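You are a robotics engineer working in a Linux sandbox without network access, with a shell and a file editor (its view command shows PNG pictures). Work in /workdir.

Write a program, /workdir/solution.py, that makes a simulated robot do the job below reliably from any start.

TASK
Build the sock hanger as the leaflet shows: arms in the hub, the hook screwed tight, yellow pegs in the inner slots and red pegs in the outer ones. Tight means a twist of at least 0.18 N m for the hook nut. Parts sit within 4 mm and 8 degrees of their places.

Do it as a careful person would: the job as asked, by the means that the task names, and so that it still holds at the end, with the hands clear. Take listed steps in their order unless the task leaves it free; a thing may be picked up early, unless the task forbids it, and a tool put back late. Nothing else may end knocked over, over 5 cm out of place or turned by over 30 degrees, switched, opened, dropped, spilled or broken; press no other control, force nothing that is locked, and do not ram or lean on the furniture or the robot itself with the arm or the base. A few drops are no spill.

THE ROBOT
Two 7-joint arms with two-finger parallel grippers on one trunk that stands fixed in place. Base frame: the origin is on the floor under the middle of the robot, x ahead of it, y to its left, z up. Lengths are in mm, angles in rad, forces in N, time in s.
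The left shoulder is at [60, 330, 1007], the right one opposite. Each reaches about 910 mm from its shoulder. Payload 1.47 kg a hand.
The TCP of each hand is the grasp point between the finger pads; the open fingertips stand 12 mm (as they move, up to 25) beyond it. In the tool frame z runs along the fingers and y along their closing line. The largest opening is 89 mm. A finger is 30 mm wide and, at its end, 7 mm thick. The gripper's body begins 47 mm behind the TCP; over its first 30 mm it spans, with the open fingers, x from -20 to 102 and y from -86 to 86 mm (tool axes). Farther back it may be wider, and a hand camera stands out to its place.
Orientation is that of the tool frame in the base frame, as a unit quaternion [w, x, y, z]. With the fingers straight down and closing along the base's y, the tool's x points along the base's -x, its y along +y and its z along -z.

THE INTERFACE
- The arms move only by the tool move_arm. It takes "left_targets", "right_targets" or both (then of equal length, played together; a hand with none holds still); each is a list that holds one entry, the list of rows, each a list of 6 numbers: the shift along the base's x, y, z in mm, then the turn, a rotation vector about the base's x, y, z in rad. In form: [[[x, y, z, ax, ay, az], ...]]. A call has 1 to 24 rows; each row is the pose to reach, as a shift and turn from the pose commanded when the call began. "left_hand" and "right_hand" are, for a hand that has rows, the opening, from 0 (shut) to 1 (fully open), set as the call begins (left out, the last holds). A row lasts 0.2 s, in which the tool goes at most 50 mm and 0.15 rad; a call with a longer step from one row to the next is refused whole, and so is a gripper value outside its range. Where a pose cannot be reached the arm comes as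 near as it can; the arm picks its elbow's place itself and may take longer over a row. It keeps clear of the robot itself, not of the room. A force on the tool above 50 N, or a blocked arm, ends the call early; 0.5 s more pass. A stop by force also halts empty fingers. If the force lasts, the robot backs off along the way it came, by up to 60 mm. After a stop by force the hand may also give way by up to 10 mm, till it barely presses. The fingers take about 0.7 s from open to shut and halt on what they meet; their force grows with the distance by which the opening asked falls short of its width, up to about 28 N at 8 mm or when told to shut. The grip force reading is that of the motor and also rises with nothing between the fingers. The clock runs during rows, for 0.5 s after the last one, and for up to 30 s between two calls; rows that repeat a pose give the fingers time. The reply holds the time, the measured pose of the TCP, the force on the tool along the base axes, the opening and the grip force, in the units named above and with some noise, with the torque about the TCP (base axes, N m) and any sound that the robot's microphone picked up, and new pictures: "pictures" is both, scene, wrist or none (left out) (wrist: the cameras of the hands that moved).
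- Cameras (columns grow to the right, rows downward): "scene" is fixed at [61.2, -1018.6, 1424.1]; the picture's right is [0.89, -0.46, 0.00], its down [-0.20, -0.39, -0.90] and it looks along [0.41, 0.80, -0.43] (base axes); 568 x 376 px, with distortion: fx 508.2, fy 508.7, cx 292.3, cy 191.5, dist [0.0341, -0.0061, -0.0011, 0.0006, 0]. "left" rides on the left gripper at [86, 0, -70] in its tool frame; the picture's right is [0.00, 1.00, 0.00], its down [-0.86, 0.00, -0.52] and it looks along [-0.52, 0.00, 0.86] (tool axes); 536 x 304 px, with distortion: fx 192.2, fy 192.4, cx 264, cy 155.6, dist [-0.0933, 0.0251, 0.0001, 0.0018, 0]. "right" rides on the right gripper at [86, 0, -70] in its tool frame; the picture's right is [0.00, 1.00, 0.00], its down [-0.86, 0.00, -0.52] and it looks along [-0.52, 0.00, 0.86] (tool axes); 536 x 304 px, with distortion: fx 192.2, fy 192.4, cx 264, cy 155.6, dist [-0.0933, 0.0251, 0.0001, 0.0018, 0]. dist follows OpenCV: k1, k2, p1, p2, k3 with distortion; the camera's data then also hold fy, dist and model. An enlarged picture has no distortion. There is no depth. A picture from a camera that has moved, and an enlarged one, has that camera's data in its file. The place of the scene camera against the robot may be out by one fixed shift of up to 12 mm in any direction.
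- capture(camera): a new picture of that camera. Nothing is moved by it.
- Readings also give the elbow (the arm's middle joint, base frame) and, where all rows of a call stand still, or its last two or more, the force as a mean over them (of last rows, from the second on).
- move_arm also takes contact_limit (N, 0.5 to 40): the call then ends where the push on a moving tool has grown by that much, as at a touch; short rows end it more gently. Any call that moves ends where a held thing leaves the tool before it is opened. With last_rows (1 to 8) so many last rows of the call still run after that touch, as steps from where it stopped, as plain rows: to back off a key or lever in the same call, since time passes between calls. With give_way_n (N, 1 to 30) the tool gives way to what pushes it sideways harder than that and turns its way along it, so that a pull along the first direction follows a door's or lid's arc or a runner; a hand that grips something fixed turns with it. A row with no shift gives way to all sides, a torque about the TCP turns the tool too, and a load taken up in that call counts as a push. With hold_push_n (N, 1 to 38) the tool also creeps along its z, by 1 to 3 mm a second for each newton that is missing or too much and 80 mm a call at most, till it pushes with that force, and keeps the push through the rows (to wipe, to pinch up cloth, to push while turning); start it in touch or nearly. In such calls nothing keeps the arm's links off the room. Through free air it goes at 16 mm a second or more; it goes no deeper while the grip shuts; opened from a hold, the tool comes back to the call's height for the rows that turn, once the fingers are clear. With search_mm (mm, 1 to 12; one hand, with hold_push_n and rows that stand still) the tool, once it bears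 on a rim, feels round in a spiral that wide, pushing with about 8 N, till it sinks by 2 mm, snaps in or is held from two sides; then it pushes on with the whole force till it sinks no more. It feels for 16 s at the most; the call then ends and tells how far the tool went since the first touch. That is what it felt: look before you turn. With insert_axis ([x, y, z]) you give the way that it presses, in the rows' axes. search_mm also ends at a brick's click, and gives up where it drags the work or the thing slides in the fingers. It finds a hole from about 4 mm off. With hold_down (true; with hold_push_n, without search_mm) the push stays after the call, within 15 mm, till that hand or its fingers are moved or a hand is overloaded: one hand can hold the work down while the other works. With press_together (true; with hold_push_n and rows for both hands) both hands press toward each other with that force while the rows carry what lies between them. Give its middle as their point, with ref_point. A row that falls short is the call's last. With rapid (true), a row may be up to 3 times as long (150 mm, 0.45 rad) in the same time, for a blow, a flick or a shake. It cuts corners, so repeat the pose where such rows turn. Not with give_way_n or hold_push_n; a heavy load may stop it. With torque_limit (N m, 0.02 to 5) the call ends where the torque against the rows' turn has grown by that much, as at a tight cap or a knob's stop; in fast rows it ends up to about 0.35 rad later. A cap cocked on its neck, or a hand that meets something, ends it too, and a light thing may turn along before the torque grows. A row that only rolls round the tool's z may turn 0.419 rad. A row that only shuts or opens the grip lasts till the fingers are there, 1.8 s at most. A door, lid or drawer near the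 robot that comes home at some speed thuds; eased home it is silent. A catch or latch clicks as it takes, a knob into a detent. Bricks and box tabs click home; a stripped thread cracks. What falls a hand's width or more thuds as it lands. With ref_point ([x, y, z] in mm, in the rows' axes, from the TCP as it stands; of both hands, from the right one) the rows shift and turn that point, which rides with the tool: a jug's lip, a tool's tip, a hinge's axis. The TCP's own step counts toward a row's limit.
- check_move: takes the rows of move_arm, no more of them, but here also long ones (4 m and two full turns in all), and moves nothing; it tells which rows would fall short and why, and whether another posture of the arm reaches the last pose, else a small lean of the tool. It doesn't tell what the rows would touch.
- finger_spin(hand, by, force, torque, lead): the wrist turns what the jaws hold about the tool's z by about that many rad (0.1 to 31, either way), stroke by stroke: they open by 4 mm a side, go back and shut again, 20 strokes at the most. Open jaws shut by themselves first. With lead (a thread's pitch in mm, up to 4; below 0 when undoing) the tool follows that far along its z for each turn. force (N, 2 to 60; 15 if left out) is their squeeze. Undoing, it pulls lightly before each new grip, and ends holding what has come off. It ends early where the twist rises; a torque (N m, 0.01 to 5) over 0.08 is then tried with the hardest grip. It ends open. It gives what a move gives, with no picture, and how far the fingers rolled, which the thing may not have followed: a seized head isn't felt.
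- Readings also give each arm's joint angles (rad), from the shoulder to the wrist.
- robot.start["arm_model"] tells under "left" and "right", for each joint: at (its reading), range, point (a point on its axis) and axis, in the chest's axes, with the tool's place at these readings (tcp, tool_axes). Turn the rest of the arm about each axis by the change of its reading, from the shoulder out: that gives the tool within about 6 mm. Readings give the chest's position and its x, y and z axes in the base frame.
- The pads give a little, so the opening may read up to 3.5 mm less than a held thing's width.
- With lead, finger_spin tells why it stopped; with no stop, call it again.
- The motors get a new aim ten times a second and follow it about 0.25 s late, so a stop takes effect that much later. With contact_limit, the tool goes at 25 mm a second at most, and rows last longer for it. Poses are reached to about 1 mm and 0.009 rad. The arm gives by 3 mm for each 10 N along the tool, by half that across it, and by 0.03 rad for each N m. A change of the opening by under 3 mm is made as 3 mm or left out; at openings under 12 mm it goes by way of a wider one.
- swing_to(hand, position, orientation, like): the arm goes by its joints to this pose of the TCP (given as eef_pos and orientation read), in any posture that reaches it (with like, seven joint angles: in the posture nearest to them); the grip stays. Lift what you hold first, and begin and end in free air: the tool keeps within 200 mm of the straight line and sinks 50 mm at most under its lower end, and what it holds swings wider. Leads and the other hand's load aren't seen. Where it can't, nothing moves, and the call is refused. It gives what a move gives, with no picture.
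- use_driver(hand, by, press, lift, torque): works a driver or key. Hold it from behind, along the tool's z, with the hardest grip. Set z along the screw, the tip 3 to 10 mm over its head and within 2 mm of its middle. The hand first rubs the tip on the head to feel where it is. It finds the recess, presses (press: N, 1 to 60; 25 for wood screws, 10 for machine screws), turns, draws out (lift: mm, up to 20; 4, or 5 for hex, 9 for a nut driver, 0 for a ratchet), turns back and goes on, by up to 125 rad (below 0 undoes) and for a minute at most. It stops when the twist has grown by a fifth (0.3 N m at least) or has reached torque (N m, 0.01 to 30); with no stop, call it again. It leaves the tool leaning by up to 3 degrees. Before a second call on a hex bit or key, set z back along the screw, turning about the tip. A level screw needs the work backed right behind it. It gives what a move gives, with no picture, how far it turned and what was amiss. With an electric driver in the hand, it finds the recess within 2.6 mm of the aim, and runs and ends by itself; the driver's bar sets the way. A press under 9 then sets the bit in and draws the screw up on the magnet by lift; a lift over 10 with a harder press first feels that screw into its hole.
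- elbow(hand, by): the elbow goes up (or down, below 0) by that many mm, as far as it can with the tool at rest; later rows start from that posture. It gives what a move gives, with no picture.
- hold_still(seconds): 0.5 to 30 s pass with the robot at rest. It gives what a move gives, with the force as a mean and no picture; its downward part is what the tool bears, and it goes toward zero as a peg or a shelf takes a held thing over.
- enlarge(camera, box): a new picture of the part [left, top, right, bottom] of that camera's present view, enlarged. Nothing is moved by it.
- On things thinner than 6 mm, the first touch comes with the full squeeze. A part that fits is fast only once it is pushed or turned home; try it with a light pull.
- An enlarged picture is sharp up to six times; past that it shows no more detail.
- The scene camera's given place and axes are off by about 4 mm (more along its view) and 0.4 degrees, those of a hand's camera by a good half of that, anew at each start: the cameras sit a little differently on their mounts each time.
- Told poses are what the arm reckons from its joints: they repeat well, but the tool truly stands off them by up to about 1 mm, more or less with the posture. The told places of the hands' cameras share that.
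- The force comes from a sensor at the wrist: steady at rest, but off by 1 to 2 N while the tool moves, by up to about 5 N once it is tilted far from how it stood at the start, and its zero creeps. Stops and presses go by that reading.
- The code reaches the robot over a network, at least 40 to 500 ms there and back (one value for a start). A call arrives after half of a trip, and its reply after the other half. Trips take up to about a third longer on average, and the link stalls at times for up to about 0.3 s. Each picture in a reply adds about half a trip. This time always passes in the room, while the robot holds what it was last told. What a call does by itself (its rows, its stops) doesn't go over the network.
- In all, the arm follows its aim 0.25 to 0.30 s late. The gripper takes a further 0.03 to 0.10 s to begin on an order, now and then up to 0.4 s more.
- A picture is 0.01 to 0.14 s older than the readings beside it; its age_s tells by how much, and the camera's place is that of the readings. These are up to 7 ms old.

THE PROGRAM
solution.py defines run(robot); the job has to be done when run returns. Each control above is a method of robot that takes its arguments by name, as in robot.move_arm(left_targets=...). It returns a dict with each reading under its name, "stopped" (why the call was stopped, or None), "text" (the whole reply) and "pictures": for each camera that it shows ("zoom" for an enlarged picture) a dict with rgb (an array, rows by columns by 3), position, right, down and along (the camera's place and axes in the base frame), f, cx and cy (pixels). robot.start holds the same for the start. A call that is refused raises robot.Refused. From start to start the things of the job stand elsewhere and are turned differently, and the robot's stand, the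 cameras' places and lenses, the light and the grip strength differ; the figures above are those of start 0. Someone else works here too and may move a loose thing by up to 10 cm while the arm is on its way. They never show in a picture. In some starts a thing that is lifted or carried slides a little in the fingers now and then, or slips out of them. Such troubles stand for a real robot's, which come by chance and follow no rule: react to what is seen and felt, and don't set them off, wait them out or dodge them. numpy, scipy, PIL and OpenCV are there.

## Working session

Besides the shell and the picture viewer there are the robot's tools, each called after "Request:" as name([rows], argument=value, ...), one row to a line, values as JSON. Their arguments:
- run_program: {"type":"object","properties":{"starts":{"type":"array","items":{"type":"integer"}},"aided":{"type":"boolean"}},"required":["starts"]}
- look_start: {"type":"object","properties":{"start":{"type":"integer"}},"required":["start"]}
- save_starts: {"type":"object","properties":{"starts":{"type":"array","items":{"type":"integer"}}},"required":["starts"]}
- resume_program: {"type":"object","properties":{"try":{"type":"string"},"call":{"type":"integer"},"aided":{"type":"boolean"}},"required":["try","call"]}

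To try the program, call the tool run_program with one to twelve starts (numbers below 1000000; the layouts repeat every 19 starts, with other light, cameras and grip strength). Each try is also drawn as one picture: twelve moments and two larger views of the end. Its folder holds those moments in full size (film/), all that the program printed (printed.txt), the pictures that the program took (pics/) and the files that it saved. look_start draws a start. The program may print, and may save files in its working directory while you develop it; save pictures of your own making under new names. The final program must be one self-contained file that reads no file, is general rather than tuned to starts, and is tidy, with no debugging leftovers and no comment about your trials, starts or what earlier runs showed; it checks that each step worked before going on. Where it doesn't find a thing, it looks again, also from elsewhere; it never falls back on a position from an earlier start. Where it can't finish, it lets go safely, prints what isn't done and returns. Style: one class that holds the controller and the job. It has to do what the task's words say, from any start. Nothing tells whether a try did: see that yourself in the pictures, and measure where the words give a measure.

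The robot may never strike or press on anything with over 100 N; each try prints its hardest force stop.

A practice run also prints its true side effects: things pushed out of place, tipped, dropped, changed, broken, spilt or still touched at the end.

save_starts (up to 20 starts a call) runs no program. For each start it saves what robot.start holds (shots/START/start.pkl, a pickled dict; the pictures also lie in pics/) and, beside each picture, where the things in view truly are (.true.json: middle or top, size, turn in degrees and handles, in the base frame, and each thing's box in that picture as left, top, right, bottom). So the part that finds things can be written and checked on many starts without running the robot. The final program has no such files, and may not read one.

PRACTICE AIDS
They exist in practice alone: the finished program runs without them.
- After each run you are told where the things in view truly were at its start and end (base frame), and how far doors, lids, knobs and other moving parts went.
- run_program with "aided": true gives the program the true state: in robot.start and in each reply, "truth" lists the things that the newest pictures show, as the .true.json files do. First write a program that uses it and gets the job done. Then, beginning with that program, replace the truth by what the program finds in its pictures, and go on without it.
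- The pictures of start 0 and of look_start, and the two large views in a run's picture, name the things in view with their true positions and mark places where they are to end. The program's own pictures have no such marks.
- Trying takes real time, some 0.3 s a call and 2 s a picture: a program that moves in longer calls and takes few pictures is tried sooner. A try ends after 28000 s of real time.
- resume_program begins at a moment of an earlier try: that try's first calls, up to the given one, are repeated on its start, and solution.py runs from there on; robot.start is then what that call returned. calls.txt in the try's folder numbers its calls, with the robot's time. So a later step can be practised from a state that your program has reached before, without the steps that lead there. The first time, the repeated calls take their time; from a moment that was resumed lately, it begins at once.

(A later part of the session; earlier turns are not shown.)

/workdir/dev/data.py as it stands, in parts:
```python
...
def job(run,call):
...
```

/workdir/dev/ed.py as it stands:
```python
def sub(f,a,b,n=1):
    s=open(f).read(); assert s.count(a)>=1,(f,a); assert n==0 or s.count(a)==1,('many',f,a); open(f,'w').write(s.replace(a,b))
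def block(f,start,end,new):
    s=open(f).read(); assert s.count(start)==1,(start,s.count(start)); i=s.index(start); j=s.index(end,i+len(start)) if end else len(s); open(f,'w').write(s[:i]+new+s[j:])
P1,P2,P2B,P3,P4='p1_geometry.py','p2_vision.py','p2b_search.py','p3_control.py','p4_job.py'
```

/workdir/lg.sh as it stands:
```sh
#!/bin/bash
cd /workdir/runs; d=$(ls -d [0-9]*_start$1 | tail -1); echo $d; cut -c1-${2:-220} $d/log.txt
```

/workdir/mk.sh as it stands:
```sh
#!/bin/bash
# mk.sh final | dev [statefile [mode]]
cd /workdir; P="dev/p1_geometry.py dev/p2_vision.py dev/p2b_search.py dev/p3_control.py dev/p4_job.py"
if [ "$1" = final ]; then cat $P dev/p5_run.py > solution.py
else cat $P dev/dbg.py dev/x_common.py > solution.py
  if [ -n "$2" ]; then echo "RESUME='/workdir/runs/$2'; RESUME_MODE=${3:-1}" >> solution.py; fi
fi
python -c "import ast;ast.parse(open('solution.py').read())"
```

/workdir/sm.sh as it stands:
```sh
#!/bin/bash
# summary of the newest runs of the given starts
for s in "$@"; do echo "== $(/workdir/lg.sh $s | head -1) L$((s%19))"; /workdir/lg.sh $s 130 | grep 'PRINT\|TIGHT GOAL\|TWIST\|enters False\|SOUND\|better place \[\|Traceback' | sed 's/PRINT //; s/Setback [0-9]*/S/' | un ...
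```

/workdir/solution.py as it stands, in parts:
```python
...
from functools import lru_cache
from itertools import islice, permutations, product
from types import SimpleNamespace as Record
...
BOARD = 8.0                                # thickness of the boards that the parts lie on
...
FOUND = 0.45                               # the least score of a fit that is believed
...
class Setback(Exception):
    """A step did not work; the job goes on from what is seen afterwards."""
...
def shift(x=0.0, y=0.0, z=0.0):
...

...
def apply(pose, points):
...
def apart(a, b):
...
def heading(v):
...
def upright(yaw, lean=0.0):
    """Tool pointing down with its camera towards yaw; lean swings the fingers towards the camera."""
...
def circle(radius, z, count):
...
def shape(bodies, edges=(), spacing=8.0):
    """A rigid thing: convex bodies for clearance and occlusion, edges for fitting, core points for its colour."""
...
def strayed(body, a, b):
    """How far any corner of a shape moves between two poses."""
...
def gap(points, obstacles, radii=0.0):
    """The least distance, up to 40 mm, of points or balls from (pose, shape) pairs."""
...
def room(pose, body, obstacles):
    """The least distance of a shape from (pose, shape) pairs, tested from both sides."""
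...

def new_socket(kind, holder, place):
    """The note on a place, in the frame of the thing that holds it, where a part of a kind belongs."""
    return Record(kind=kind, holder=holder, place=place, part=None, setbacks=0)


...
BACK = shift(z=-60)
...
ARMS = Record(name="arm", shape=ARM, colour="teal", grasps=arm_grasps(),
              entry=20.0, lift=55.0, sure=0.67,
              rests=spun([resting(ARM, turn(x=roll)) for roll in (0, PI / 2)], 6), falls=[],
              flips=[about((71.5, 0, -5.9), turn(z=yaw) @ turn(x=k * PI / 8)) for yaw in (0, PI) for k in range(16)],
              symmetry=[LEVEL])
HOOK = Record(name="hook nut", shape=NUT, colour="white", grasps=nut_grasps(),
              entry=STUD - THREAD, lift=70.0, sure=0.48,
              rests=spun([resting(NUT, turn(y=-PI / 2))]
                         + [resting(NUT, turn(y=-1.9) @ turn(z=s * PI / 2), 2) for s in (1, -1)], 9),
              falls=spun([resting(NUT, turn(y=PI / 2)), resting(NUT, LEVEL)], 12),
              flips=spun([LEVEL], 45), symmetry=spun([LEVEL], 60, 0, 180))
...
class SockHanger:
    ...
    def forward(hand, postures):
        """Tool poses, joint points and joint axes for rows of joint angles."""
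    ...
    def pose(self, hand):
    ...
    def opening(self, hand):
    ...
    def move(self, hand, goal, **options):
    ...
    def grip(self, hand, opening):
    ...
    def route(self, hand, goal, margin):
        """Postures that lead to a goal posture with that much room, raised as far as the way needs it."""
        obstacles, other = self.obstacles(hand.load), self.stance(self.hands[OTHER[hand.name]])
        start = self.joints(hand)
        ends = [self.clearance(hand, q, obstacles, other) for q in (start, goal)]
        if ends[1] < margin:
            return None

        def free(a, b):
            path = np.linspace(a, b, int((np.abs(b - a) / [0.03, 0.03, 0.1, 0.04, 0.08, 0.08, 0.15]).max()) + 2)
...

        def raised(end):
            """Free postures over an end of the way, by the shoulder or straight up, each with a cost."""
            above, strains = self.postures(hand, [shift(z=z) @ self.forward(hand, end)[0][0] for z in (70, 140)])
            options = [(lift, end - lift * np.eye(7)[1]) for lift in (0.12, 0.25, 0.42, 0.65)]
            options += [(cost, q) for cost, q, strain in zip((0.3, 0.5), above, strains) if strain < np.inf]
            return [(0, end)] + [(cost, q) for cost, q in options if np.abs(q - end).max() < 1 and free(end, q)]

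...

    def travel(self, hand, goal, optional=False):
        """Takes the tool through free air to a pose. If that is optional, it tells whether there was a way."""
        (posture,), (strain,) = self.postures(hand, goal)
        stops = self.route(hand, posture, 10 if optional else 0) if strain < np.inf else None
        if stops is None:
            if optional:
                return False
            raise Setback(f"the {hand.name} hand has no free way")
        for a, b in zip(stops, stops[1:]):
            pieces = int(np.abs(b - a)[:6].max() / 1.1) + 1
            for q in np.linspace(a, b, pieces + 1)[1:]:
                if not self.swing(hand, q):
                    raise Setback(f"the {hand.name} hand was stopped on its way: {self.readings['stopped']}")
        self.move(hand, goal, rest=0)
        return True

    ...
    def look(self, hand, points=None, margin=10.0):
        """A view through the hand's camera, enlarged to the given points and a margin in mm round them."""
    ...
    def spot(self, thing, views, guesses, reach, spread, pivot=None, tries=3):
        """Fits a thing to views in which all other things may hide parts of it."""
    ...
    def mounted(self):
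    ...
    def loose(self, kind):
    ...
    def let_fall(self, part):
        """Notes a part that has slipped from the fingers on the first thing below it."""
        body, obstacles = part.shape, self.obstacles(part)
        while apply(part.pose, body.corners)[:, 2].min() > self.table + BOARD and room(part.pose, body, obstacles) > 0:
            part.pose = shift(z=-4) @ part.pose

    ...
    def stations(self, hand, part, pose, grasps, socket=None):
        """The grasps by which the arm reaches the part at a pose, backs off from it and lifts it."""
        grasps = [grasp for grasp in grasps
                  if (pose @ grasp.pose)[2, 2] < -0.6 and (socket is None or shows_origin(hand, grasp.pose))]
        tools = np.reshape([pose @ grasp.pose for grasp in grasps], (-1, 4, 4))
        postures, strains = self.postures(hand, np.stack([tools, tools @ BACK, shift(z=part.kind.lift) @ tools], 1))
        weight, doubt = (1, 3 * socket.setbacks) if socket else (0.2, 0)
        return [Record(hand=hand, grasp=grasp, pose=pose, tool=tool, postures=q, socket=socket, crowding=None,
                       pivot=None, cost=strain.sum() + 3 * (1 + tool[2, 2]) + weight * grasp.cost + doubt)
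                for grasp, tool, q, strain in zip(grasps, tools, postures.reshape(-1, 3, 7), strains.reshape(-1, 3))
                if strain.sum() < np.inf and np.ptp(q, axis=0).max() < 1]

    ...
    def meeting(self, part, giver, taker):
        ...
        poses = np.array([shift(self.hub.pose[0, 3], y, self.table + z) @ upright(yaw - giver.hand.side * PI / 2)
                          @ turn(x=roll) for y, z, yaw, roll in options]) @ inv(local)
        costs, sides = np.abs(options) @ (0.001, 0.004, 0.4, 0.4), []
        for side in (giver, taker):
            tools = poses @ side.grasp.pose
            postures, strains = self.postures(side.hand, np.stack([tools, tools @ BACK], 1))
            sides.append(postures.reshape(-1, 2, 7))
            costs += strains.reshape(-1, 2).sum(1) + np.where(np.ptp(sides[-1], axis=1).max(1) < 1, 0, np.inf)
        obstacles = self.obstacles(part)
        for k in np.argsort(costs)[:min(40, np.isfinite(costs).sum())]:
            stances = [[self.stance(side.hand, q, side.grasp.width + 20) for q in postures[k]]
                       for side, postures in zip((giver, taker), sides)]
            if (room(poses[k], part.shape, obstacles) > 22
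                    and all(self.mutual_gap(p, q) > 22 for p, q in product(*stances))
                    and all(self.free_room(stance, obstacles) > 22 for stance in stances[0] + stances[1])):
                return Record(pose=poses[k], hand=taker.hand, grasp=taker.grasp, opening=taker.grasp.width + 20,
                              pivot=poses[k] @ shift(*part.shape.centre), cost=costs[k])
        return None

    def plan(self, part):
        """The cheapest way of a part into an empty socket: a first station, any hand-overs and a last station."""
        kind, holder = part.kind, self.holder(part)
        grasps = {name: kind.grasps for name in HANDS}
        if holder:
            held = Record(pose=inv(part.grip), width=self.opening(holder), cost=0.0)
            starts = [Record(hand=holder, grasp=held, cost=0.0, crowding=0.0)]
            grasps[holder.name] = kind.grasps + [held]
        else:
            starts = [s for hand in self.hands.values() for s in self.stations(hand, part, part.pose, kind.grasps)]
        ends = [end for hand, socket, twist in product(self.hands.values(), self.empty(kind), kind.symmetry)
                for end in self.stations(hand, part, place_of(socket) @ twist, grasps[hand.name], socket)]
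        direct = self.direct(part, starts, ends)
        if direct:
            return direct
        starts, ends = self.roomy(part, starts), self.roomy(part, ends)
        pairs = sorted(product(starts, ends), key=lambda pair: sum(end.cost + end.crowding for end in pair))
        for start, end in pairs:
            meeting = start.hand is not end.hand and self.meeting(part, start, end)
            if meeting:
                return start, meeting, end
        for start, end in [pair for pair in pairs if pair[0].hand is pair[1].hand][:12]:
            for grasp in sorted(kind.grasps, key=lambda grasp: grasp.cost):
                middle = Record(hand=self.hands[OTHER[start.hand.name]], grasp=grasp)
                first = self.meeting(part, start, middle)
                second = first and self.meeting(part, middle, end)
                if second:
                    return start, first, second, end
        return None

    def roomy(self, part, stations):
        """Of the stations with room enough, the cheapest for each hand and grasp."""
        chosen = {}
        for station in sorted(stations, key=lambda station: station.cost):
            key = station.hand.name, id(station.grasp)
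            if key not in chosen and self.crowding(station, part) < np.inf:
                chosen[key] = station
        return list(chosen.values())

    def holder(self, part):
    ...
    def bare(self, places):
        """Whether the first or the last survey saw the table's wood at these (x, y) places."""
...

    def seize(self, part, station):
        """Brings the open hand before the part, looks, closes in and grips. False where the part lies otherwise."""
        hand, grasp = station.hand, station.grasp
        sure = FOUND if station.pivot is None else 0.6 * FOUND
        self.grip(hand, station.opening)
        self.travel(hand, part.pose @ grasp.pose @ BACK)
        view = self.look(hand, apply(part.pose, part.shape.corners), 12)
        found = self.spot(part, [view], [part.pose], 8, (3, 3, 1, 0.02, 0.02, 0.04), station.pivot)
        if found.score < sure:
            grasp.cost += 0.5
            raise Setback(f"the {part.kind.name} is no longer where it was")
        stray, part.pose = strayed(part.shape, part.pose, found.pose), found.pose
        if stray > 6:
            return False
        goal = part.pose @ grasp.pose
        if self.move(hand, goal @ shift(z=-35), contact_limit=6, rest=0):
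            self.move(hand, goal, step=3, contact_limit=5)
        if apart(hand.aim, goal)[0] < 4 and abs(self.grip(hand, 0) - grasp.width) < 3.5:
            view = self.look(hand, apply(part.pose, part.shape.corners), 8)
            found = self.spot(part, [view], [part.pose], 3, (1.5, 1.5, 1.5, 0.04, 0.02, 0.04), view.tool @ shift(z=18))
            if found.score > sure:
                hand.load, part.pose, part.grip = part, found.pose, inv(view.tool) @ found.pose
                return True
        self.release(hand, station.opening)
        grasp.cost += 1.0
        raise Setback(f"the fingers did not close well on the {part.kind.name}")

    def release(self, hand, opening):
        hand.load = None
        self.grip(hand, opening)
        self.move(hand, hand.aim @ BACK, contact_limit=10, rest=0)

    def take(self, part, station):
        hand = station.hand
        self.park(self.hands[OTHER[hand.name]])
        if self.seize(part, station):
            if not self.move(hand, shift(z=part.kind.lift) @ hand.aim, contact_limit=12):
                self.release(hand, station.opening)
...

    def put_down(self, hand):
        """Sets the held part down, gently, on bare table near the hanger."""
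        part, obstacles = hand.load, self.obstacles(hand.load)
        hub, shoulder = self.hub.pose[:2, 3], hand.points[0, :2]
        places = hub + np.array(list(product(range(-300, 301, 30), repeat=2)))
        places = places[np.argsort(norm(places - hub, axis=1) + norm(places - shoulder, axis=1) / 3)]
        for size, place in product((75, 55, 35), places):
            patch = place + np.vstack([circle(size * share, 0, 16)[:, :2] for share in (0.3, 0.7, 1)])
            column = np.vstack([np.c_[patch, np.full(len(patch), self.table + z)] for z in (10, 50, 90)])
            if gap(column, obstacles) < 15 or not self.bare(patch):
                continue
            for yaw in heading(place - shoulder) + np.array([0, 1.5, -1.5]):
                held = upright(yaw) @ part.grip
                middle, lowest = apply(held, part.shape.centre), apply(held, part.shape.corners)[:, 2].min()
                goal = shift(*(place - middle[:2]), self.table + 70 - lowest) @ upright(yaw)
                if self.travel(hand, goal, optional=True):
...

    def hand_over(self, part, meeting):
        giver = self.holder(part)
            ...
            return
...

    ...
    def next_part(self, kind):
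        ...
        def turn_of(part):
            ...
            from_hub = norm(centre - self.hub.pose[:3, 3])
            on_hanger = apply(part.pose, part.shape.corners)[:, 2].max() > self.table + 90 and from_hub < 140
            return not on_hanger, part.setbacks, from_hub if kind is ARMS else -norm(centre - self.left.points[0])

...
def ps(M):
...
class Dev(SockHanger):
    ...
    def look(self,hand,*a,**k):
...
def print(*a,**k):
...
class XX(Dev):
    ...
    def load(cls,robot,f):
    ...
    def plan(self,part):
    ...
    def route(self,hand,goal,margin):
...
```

View /workdir/runs/031_start29/film.png

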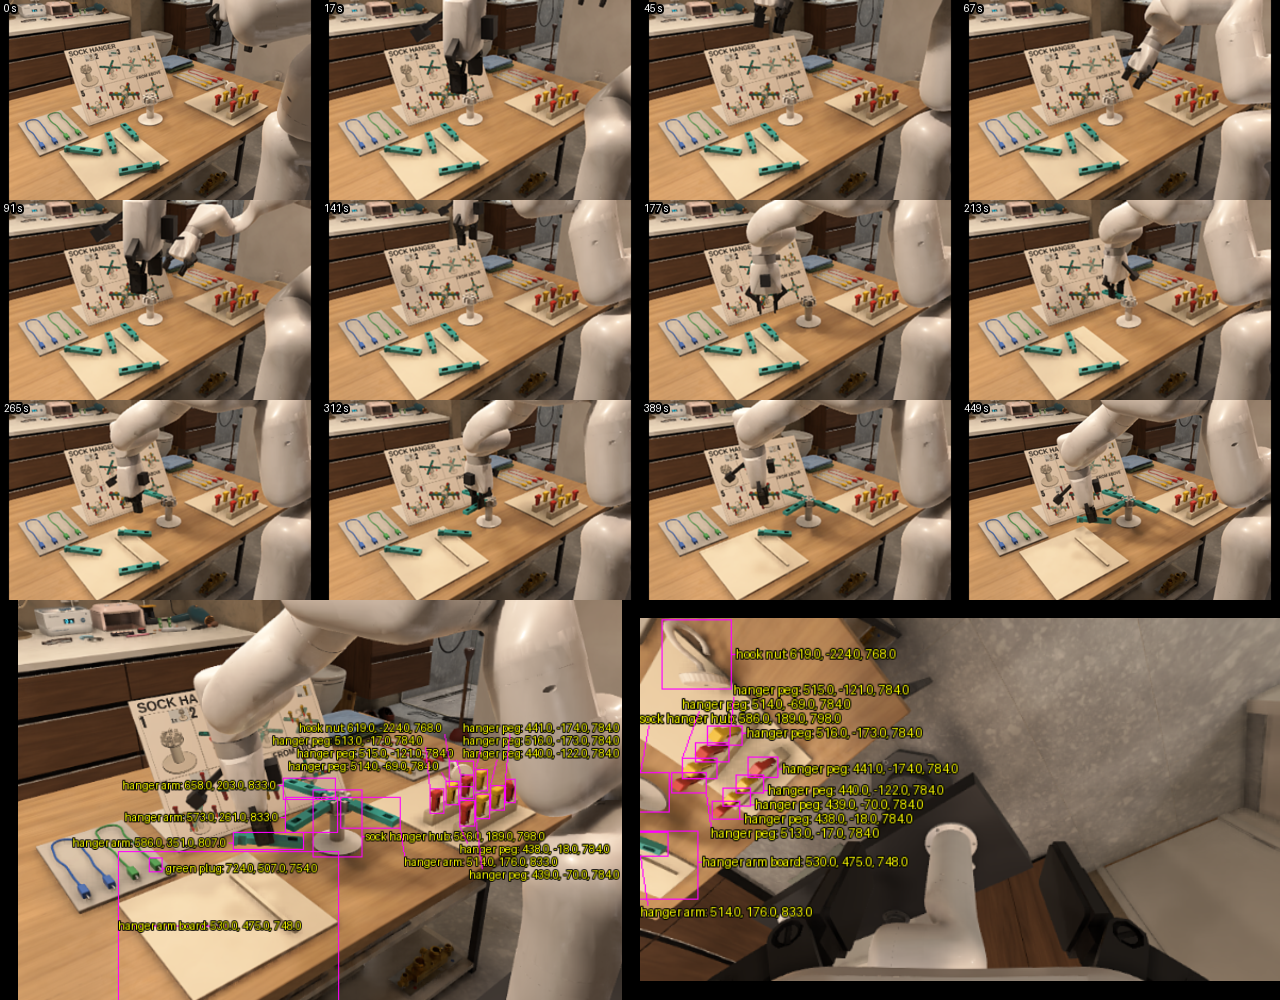

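```bash
cd /workdir/dev; cat > /tmp/e4.py <<'E'
from ed import *
sub(P1,"from itertools import islice,","from itertools import chain, islice,")
sub(P3,'"""Postures that lead to a goal posture with that much room, raised as far as the way needs it."""','"""Postures that lead to a goal posture with that much room: aside and up as far as the way needs it."""')
block(P3,'''        def raised(end):''','''    def travel(''','''        def shifted(end, offsets):
            """Postures, each with a cost, in which the tool has gone from an end of the way by the offsets."""
            tool = self.forward(hand, end)[0][0]
            postures, strains = self.postures(hand, [shift(*offset) @ tool for offset in offsets])
            return [(0.1 + norm(offset) / 350, q) for offset, q, strain in zip(offsets, postures, strains)
                    if strain < np.inf and np.abs(q - end).max() < 1]

        def raised(end):
            """Free postures over an end of the way, by the shoulder or straight up, each with a cost."""
            options = [(lift, end - lift * np.eye(7)[1]) for lift in (0.12, 0.25, 0.42, 0.65)]
            return [(0, end)] + [(cost, q) for cost, q in options + shifted(end, [70 * Z, 140 * Z]) if free(end, q)]

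        if free(start, goal):
            return [start, goal]
        lasts, ring = raised(goal), np.vstack([circle(radius, radius / 8, 8)[:, :3] for radius in (50, 100)])
        for aside in chain([start], (q for _, q in shifted(start, ring) if free(start, q))):
            pairs = [(max(a, b) + 0.3 * (a + b), p, q) for (a, p), (b, q) in product(raised(aside), lasts)]
            for _, first, last in sorted(pairs, key=lambda pair: pair[0]):
                if free(first, last):
                    stops = [start, aside, first, last, goal]
                    return [q for q, before in zip(stops, [None] + stops) if q is not before]
        return None

''')
block(P4,'''    def put_down(self, hand):''','''    def hand_over(''','''    def spare_places(self, hand):
        """Tool poses that hold the hand's load over bare table near the hanger, the roomiest first."""
        part, obstacles = hand.load, self.obstacles(hand.load)
        hub, shoulder = self.hub.pose[:2, 3], hand.points[0, :2]
        places = hub + np.array(list(product(range(-300, 301, 30), repeat=2)))
        places = places[np.argsort(norm(places - hub, axis=1) + norm(places - shoulder, axis=1) / 3)]
        for size, place in product((75, 55, 35), places):
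            patch = place + np.vstack([circle(size * share, 0, 16)[:, :2] for share in (0.3, 0.7, 1)])
            column = np.vstack([np.c_[patch, np.full(len(patch), self.table + z)] for z in (10, 50, 90)])
            if gap(column, obstacles) >= 15 and self.bare(patch):
                for yaw in heading(place - shoulder) + np.array([0, 1.5, -1.5]):
                    held = upright(yaw) @ part.grip
                    middle, lowest = apply(held, part.shape.centre), apply(held, part.shape.corners)[:, 2].min()
                    yield shift(*(place - middle[:2]), self.table + 70 - lowest) @ upright(yaw)

    def put_down(self, hand):
        """Sets the held part down gently: on bare table or else, if anything bears it there, below where it is."""
        over_table = any(self.travel(hand, goal, optional=True) for goal in islice(self.spare_places(hand), 90))
        way = shift(z=self.table - 6 - heights_of(hand.load).min())
        if self.move(hand, way @ hand.aim, step=4, contact_limit=4) and not over_table:
            raise Setback(f"there is no place to put the {hand.load.kind.name} down")
        self.release(hand, self.opening(hand) + 12)

''')
sub(P2B,'''def new_socket(kind, holder, place):''','''def heights_of(part):
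    return apply(part.pose, part.shape.corners)[:, 2]


def new_socket(kind, holder, place):''')
sub(P4,'''        body, obstacles = part.shape, self.obstacles(part)
        while apply(part.pose, body.corners)[:, 2].min() > self.table + BOARD and room(part.pose, body, obstacles) > 0:
''','''        obstacles = self.obstacles(part)
        while heights_of(part).min() > self.table + BOARD and room(part.pose, part.shape, obstacles) > 0:
''')
sub(P4,"on_hanger = apply(part.pose, part.shape.corners)[:, 2].max() >","on_hanger = heights_of(part).max() >")
sub(P4,"return not on_hanger, part.setbacks, from_hub","return not on_hanger, part.setbacks // 2, from_hub")
sub(P4,'''            grasps[holder.name] = kind.grasps + [held]
        else:
''','''            grasps[holder.name] = kind.grasps + [held]
        elif self.covered(part):
            return None
        else:
''')
sub(P4,'''    def roomy(self, part, stations):''','''    def covered(self, part):
        """Whether a part lies under the hanger so that, lifted, it would take the hanger along."""
        over = [(thing.pose, thing.shape) for thing in [self.hub] + self.mounted()]
        lifted = [shift(z=z) @ part.pose for z in np.linspace(20, part.kind.lift, 9)]
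        return (heights_of(part).max() < self.hub.pose[2, 3] - 10
                and any(room(pose, part.shape, over) < 1 for pose in lifted))

    def roomy(self, part, stations):''')
block(P4,'''    def seize(self, part, station):''','''    def release(''','''    def seize(self, part, station):
        """Grips a part; False where it lies otherwise than noted. A grasp that fails costs more from then on."""
        try:
            if not self.approach(part, station):
                return False
            self.close_in(part, station)
            return True
        except Setback:
            station.grasp.cost += 1.0
            raise

    def approach(self, part, station):
        """Brings the open hand before the part and looks again. Tells whether the part lies as it was noted."""
        self.grip(station.hand, station.opening)
        self.travel(station.hand, part.pose @ station.grasp.pose @ BACK)
        view = self.look(station.hand, apply(part.pose, part.shape.corners), 12)
        found = self.spot(part, [view], [part.pose], 8, (3, 3, 1, 0.02, 0.02, 0.04), station.pivot)
        if found.score < station.sure:
            raise Setback(f"the {part.kind.name} is no longer where it was")
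        stray, part.pose = strayed(part.shape, part.pose, found.pose), found.pose
        return stray <= 6

    def close_in(self, part, station):
        """Feels its way to the part, shuts the fingers and measures how the part lies in them."""
        hand, goal = station.hand, part.pose @ station.grasp.pose
        if self.move(hand, goal @ shift(z=-35), contact_limit=6, rest=0):
            self.move(hand, goal, step=3, contact_limit=5)
        if apart(hand.aim, goal)[0] < 4 and abs(self.grip(hand, 0) - station.grasp.width) < 3.5:
            view = self.look(hand, apply(part.pose, part.shape.corners), 8)
            found = self.spot(part, [view], [part.pose], 3, (1.5, 1.5, 1.5, 0.04, 0.02, 0.04), view.tool @ shift(z=18))
            if found.score > station.sure:
                hand.load, part.pose, part.grip = part, found.pose, inv(view.tool) @ found.pose
                return
        self.release(hand, station.opening)
        raise Setback(f"the fingers did not close well on the {part.kind.name}")

''')
sub(P4,'''        return [Record(hand=hand, grasp=grasp, pose=pose, tool=tool, postures=q, socket=socket, crowding=None,
                       pivot=None, cost=''','''        return [Record(hand=hand, grasp=grasp, pose=pose, tool=tool, postures=q, socket=socket, crowding=None,
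                       pivot=None, sure=FOUND, cost=''')
sub(P4,"pivot=poses[k] @ shift(*part.shape.centre), cost=costs[k])","pivot=poses[k] @ shift(*part.shape.centre), sure=0.6 * FOUND, cost=costs[k])")
E
PYTHONPATH=. python /tmp/e4.py; cat > /tmp/t3.py <<'E'
from data import *
j=job('031_start29',235)
h=j.left; p=h.load
s=j.plan(p)[1]
g=shift(z=55)@s.pose@inv(p.grip); q,_=j.postures(h,g)
t=time.time(); r=j.route(h,q[0],0); print(time.time()-t,[ps(j.forward(h,x)[0][0]) for x in r])
t=time.time(); print([ps(x) for x in islice(j.spare_places(h),3)],time.time()-t)
j=job('031_start29',211); p=j.loose(ARMS)[0]; t=time.time(); print(j.covered(p),time.time()-t)
j=job('028_start22',323); p=j.loose(HOOK)[0]; print(j.covered(p))
E
PYTHONPATH=.:$PYTHONPATH python /tmp/t3.py; cd ..; ./mk.sh final; awk 'length>120{print FNR": "length}' solution.py; for s in 34 35; do ./lg.sh $s 150 | grep -v 'loc audit' | grep -m1 -B5 -A9 'nut is no longer'; done
```

```text
0.26500678062438965 ['[590.24 357.68 834.91] [  56.51   11.13 -179.9 ]', '[590.24 407.68 841.16] [  56.51   11.13 -179.9 ]', '[605.92 410.81 906.44] [ 55.77   6.25 175.2 ]', '[603.5  127.92 985.69] [ 98.48  23.02 173.29]', '[597.03 129.63 916.75] [ 100.96   20.17 -179.98]']
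['[438.38 278.4  863.14] [ -7.73   0.   180.  ]', '[436.39 281.48 863.14] [ 78.21   0.   180.  ]', '[435.44 276.2  863.14] [ -93.67    0.   -180.  ]'] 0.02835369110107422
False 0.0022513866424560547
False
STEP call 356 t 717.0 mounted 4 hub [499.66 219.59 844.11] [44.38  0.    0.  ]
    loc inspect white v[111, 112] s=0.90 n=219 d=[-0.1  2.9  0.1] [-0.3 -0.1 -1.8]
    loc inspect white v[111, 112] s=0.89 n=219 d=[0. 0. 0.] [ 0.  0. -0.]
  plan hook nut [('right', [-6.0, 11.0, -2.0], [0.5, -0.8, 0.3], 0.5, 0.0), ('left', [0.0, 0.0, 64.0], [0.0, 0.0, -1.0], 0.7, 0.0), ('left', [0.0, 0.0
    loc seize white v[113] s=0.09 n=105 d=[ 8.4 -2.9  0.2] [0.1 0.1 0.1]
PRINT Setback 4: the hook nut is no longer where it was
STOCK call 371
    loc view_hanger None v[114, 115] s=0.81 n=1694 d=[ 0.   0.1 -0.4] [ 0.1 -0.1  0. ]
STEP call 380 t 760.9 mounted 4 hub [499.69 219.66 844.11] [44.4  0.   0. ]
    loc inspect white v[116, 117] s=0.03 n=190 d=[-12.8 -19.7  20.8] [6.2 1.5 0.2]
    loc inspect white v[116, 117] s=0.13 n=211 d=[-14.  -30.2  22.5] [ 4.2  8.5 -0.2]
    loc inspect white v[116, 117] s=0.19 n=245 d=[-2.8 -3.8 -3.5] [ 0.1 -9.2 -0.6]
    loc inspect white v[116, 117] s=0.20 n=245 d=[-0.  -0.1 -0. ] [-0.   0.  -0.1]
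    loc inspect white v[116, 117] s=0.19 n=245 d=[0.  0.1 0.1] [0.  0.  0.1]
PRINT Setback 5: the hook nut has to be looked for
STEP call 207 t 356.8 mounted 4 hub [527.43 150.55 844.89] [20.63  0.    0.  ]
    loc inspect white v[68, 69] s=0.74 n=237 d=[ 1.  -1.7 -0.4] [-1.3 -0.3 -2.1]
    loc inspect white v[68, 69] s=0.74 n=237 d=[ 0.  0. -0.] [ 0. -0.  0.]
  plan hook nut [('right', [10.0, -0.0, 2.0], [-1.0, 0.0, 0.0], 0.0, 0.2), ('left', [0.0, 0.0, 64.0], [0.0, 0.0, -1.0], 0.7, 0.0), ('left', [0.0, 0.0,
    loc seize white v[70] s=0.13 n=116 d=[ 6.  -4.5  0.7] [ 1.2  0.1 -0.6]
PRINT Setback 2: the hook nut is no longer where it was
STOCK call 219
    loc view_hanger None v[71, 72] s=0.86 n=1702 d=[-0.1  0.   0. ] [ 0.1 -0.1 -0. ]
STEP call 228 t 394.1 mounted 4 hub [527.37 150.55 844.89] [20.62  0.    0.  ]
    loc inspect white v[73, 74] s=0.10 n=253 d=[ 29.1 -12.8  13.4] [ 1.5 -8.2 -3.7]
    loc inspect white v[73, 74] s=0.31 n=243 d=[-1.   1.6 13.4] [-4.3  8.2  1.6]
    loc inspect white v[73, 74] s=0.32 n=238 d=[-0.  -0.  -0.1] [-0.2  0.  -0.1]
    loc inspect white v[73, 74] s=0.31 n=238 d=[-0. -0.  0.] [ 0.  0. -0.]
    loc inspect white v[73, 74] s=0.31 n=238 d=[-0. -0.  0.] [ 0.  0. -0.]
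PRINT Setback 3: the hook nut has to be looked for
```

```bash
cd /workdir; ./mk.sh dev 031_start29/state_235.pkl 0
```

```text
(no output)
```

Request:
resume_program(try="031_start29", call=235)

```text
start 29: the program ran to its end; ended at 1511 s after 601 calls; force stops 0; side effects: none; picture: runs/032_start29/film.png
truly, at the start (base frame, mm): sock hanger hub middle [645.0, 235.0, 798.0], turned -169.0 degrees; hanger arm middle [416.0, 449.0, 755.0], turned 62.0 degrees; hanger peg middle [440.0, -122.0, 784.0], turned -89.0 degrees; hanger peg middle [438.0, -18.0, 784.0], turned -89.0 degrees; hanger arm middle [591.0, 447.0, 755.0], turned -18.0 degrees; hanger peg middle [516.0, -173.0, 784.0], turned -89.0 degrees; hanger peg middle [441.0, -174.0, 784.0], turned -89.0 degrees; hanger arm middle [604.0, 362.0, 755.0], turned -9.0 degrees; hanger peg middle [514.0, -69.0, 784.0], turned -89.0 degrees; hanger peg middle [515.0, -121.0, 784.0], turned -89.0 degrees; hanger arm middle [606.0, 541.0, 755.0], turned -137.0 degrees; hanger peg middle [439.0, -70.0, 784.0], turned -89.0 degrees; hanger peg middle [513.0, -17.0, 784.0], turned -89.0 degrees; hook nut middle [619.0, -224.0, 768.0], turned -30.0 degrees; hanger peg board middle [529.0, -95.0, 758.0], turned -89.0 degrees; yellow plug middle [724.0, -167.0, 754.0], turned -90.0 degrees
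truly, at the end (base frame, mm): sock hanger hub middle [587.0, 201.0, 798.0], turned -171.0 degrees; hanger arm middle [576.0, 274.0, 835.0], turned 99.0 degrees; hanger peg middle [515.0, 191.0, 821.0], turned -171.0 degrees; hanger peg middle [701.0, 219.0, 821.0], turned 9.0 degrees; hanger arm middle [598.0, 129.0, 835.0], turned -81.0 degrees; hanger peg middle [576.0, 272.0, 821.0], turned -81.0 degrees; hanger peg middle [605.0, 88.0, 821.0], turned -81.0 degrees; hanger arm middle [659.0, 213.0, 835.0], turned 9.0 degrees; hanger peg middle [657.0, 212.0, 821.0], turned 9.0 degrees; hanger peg middle [472.0, 184.0, 821.0], turned -172.0 degrees; hanger arm middle [515.0, 190.0, 835.0], turned -171.0 degrees; hanger peg middle [598.0, 131.0, 821.0], turned -81.0 degrees; hanger peg middle [570.0, 316.0, 821.0], turned 98.0 degrees; hook nut middle [587.0, 201.0, 887.0], turned 5.0 degrees; hanger arm board middle [530.0, 475.0, 748.0], turned -90.0 degrees
The sock hanger is built.
```

```bash
cd /workdir; ./sm.sh 29; ./mk.sh dev; rm -f runs/02[5-8]_*/v*.pkl
```

```text
== 032_start29 L10
  1 put down [518.46 239.37 793.02] [168.62  20.28  -0.07]
  1 S: the arm has to be taken afresh
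  1   enters False dz 1.7 [ 0.   0.4 -0.3]
  1   enters False dz 1.8 [-0.1  0.1 -0.3]
  1   enters False dz 1.0 [-0.1  0.3 -0.3]
  1   enters False dz 1.4 [0.  0.3 0. ]
  1   TWIST 0.28 7
  1   enters False dz 28.2 [0.7 0.4 0.1]
  1 S: the red peg has slipped out of the fingers
  1 The sock hanger is built.
```

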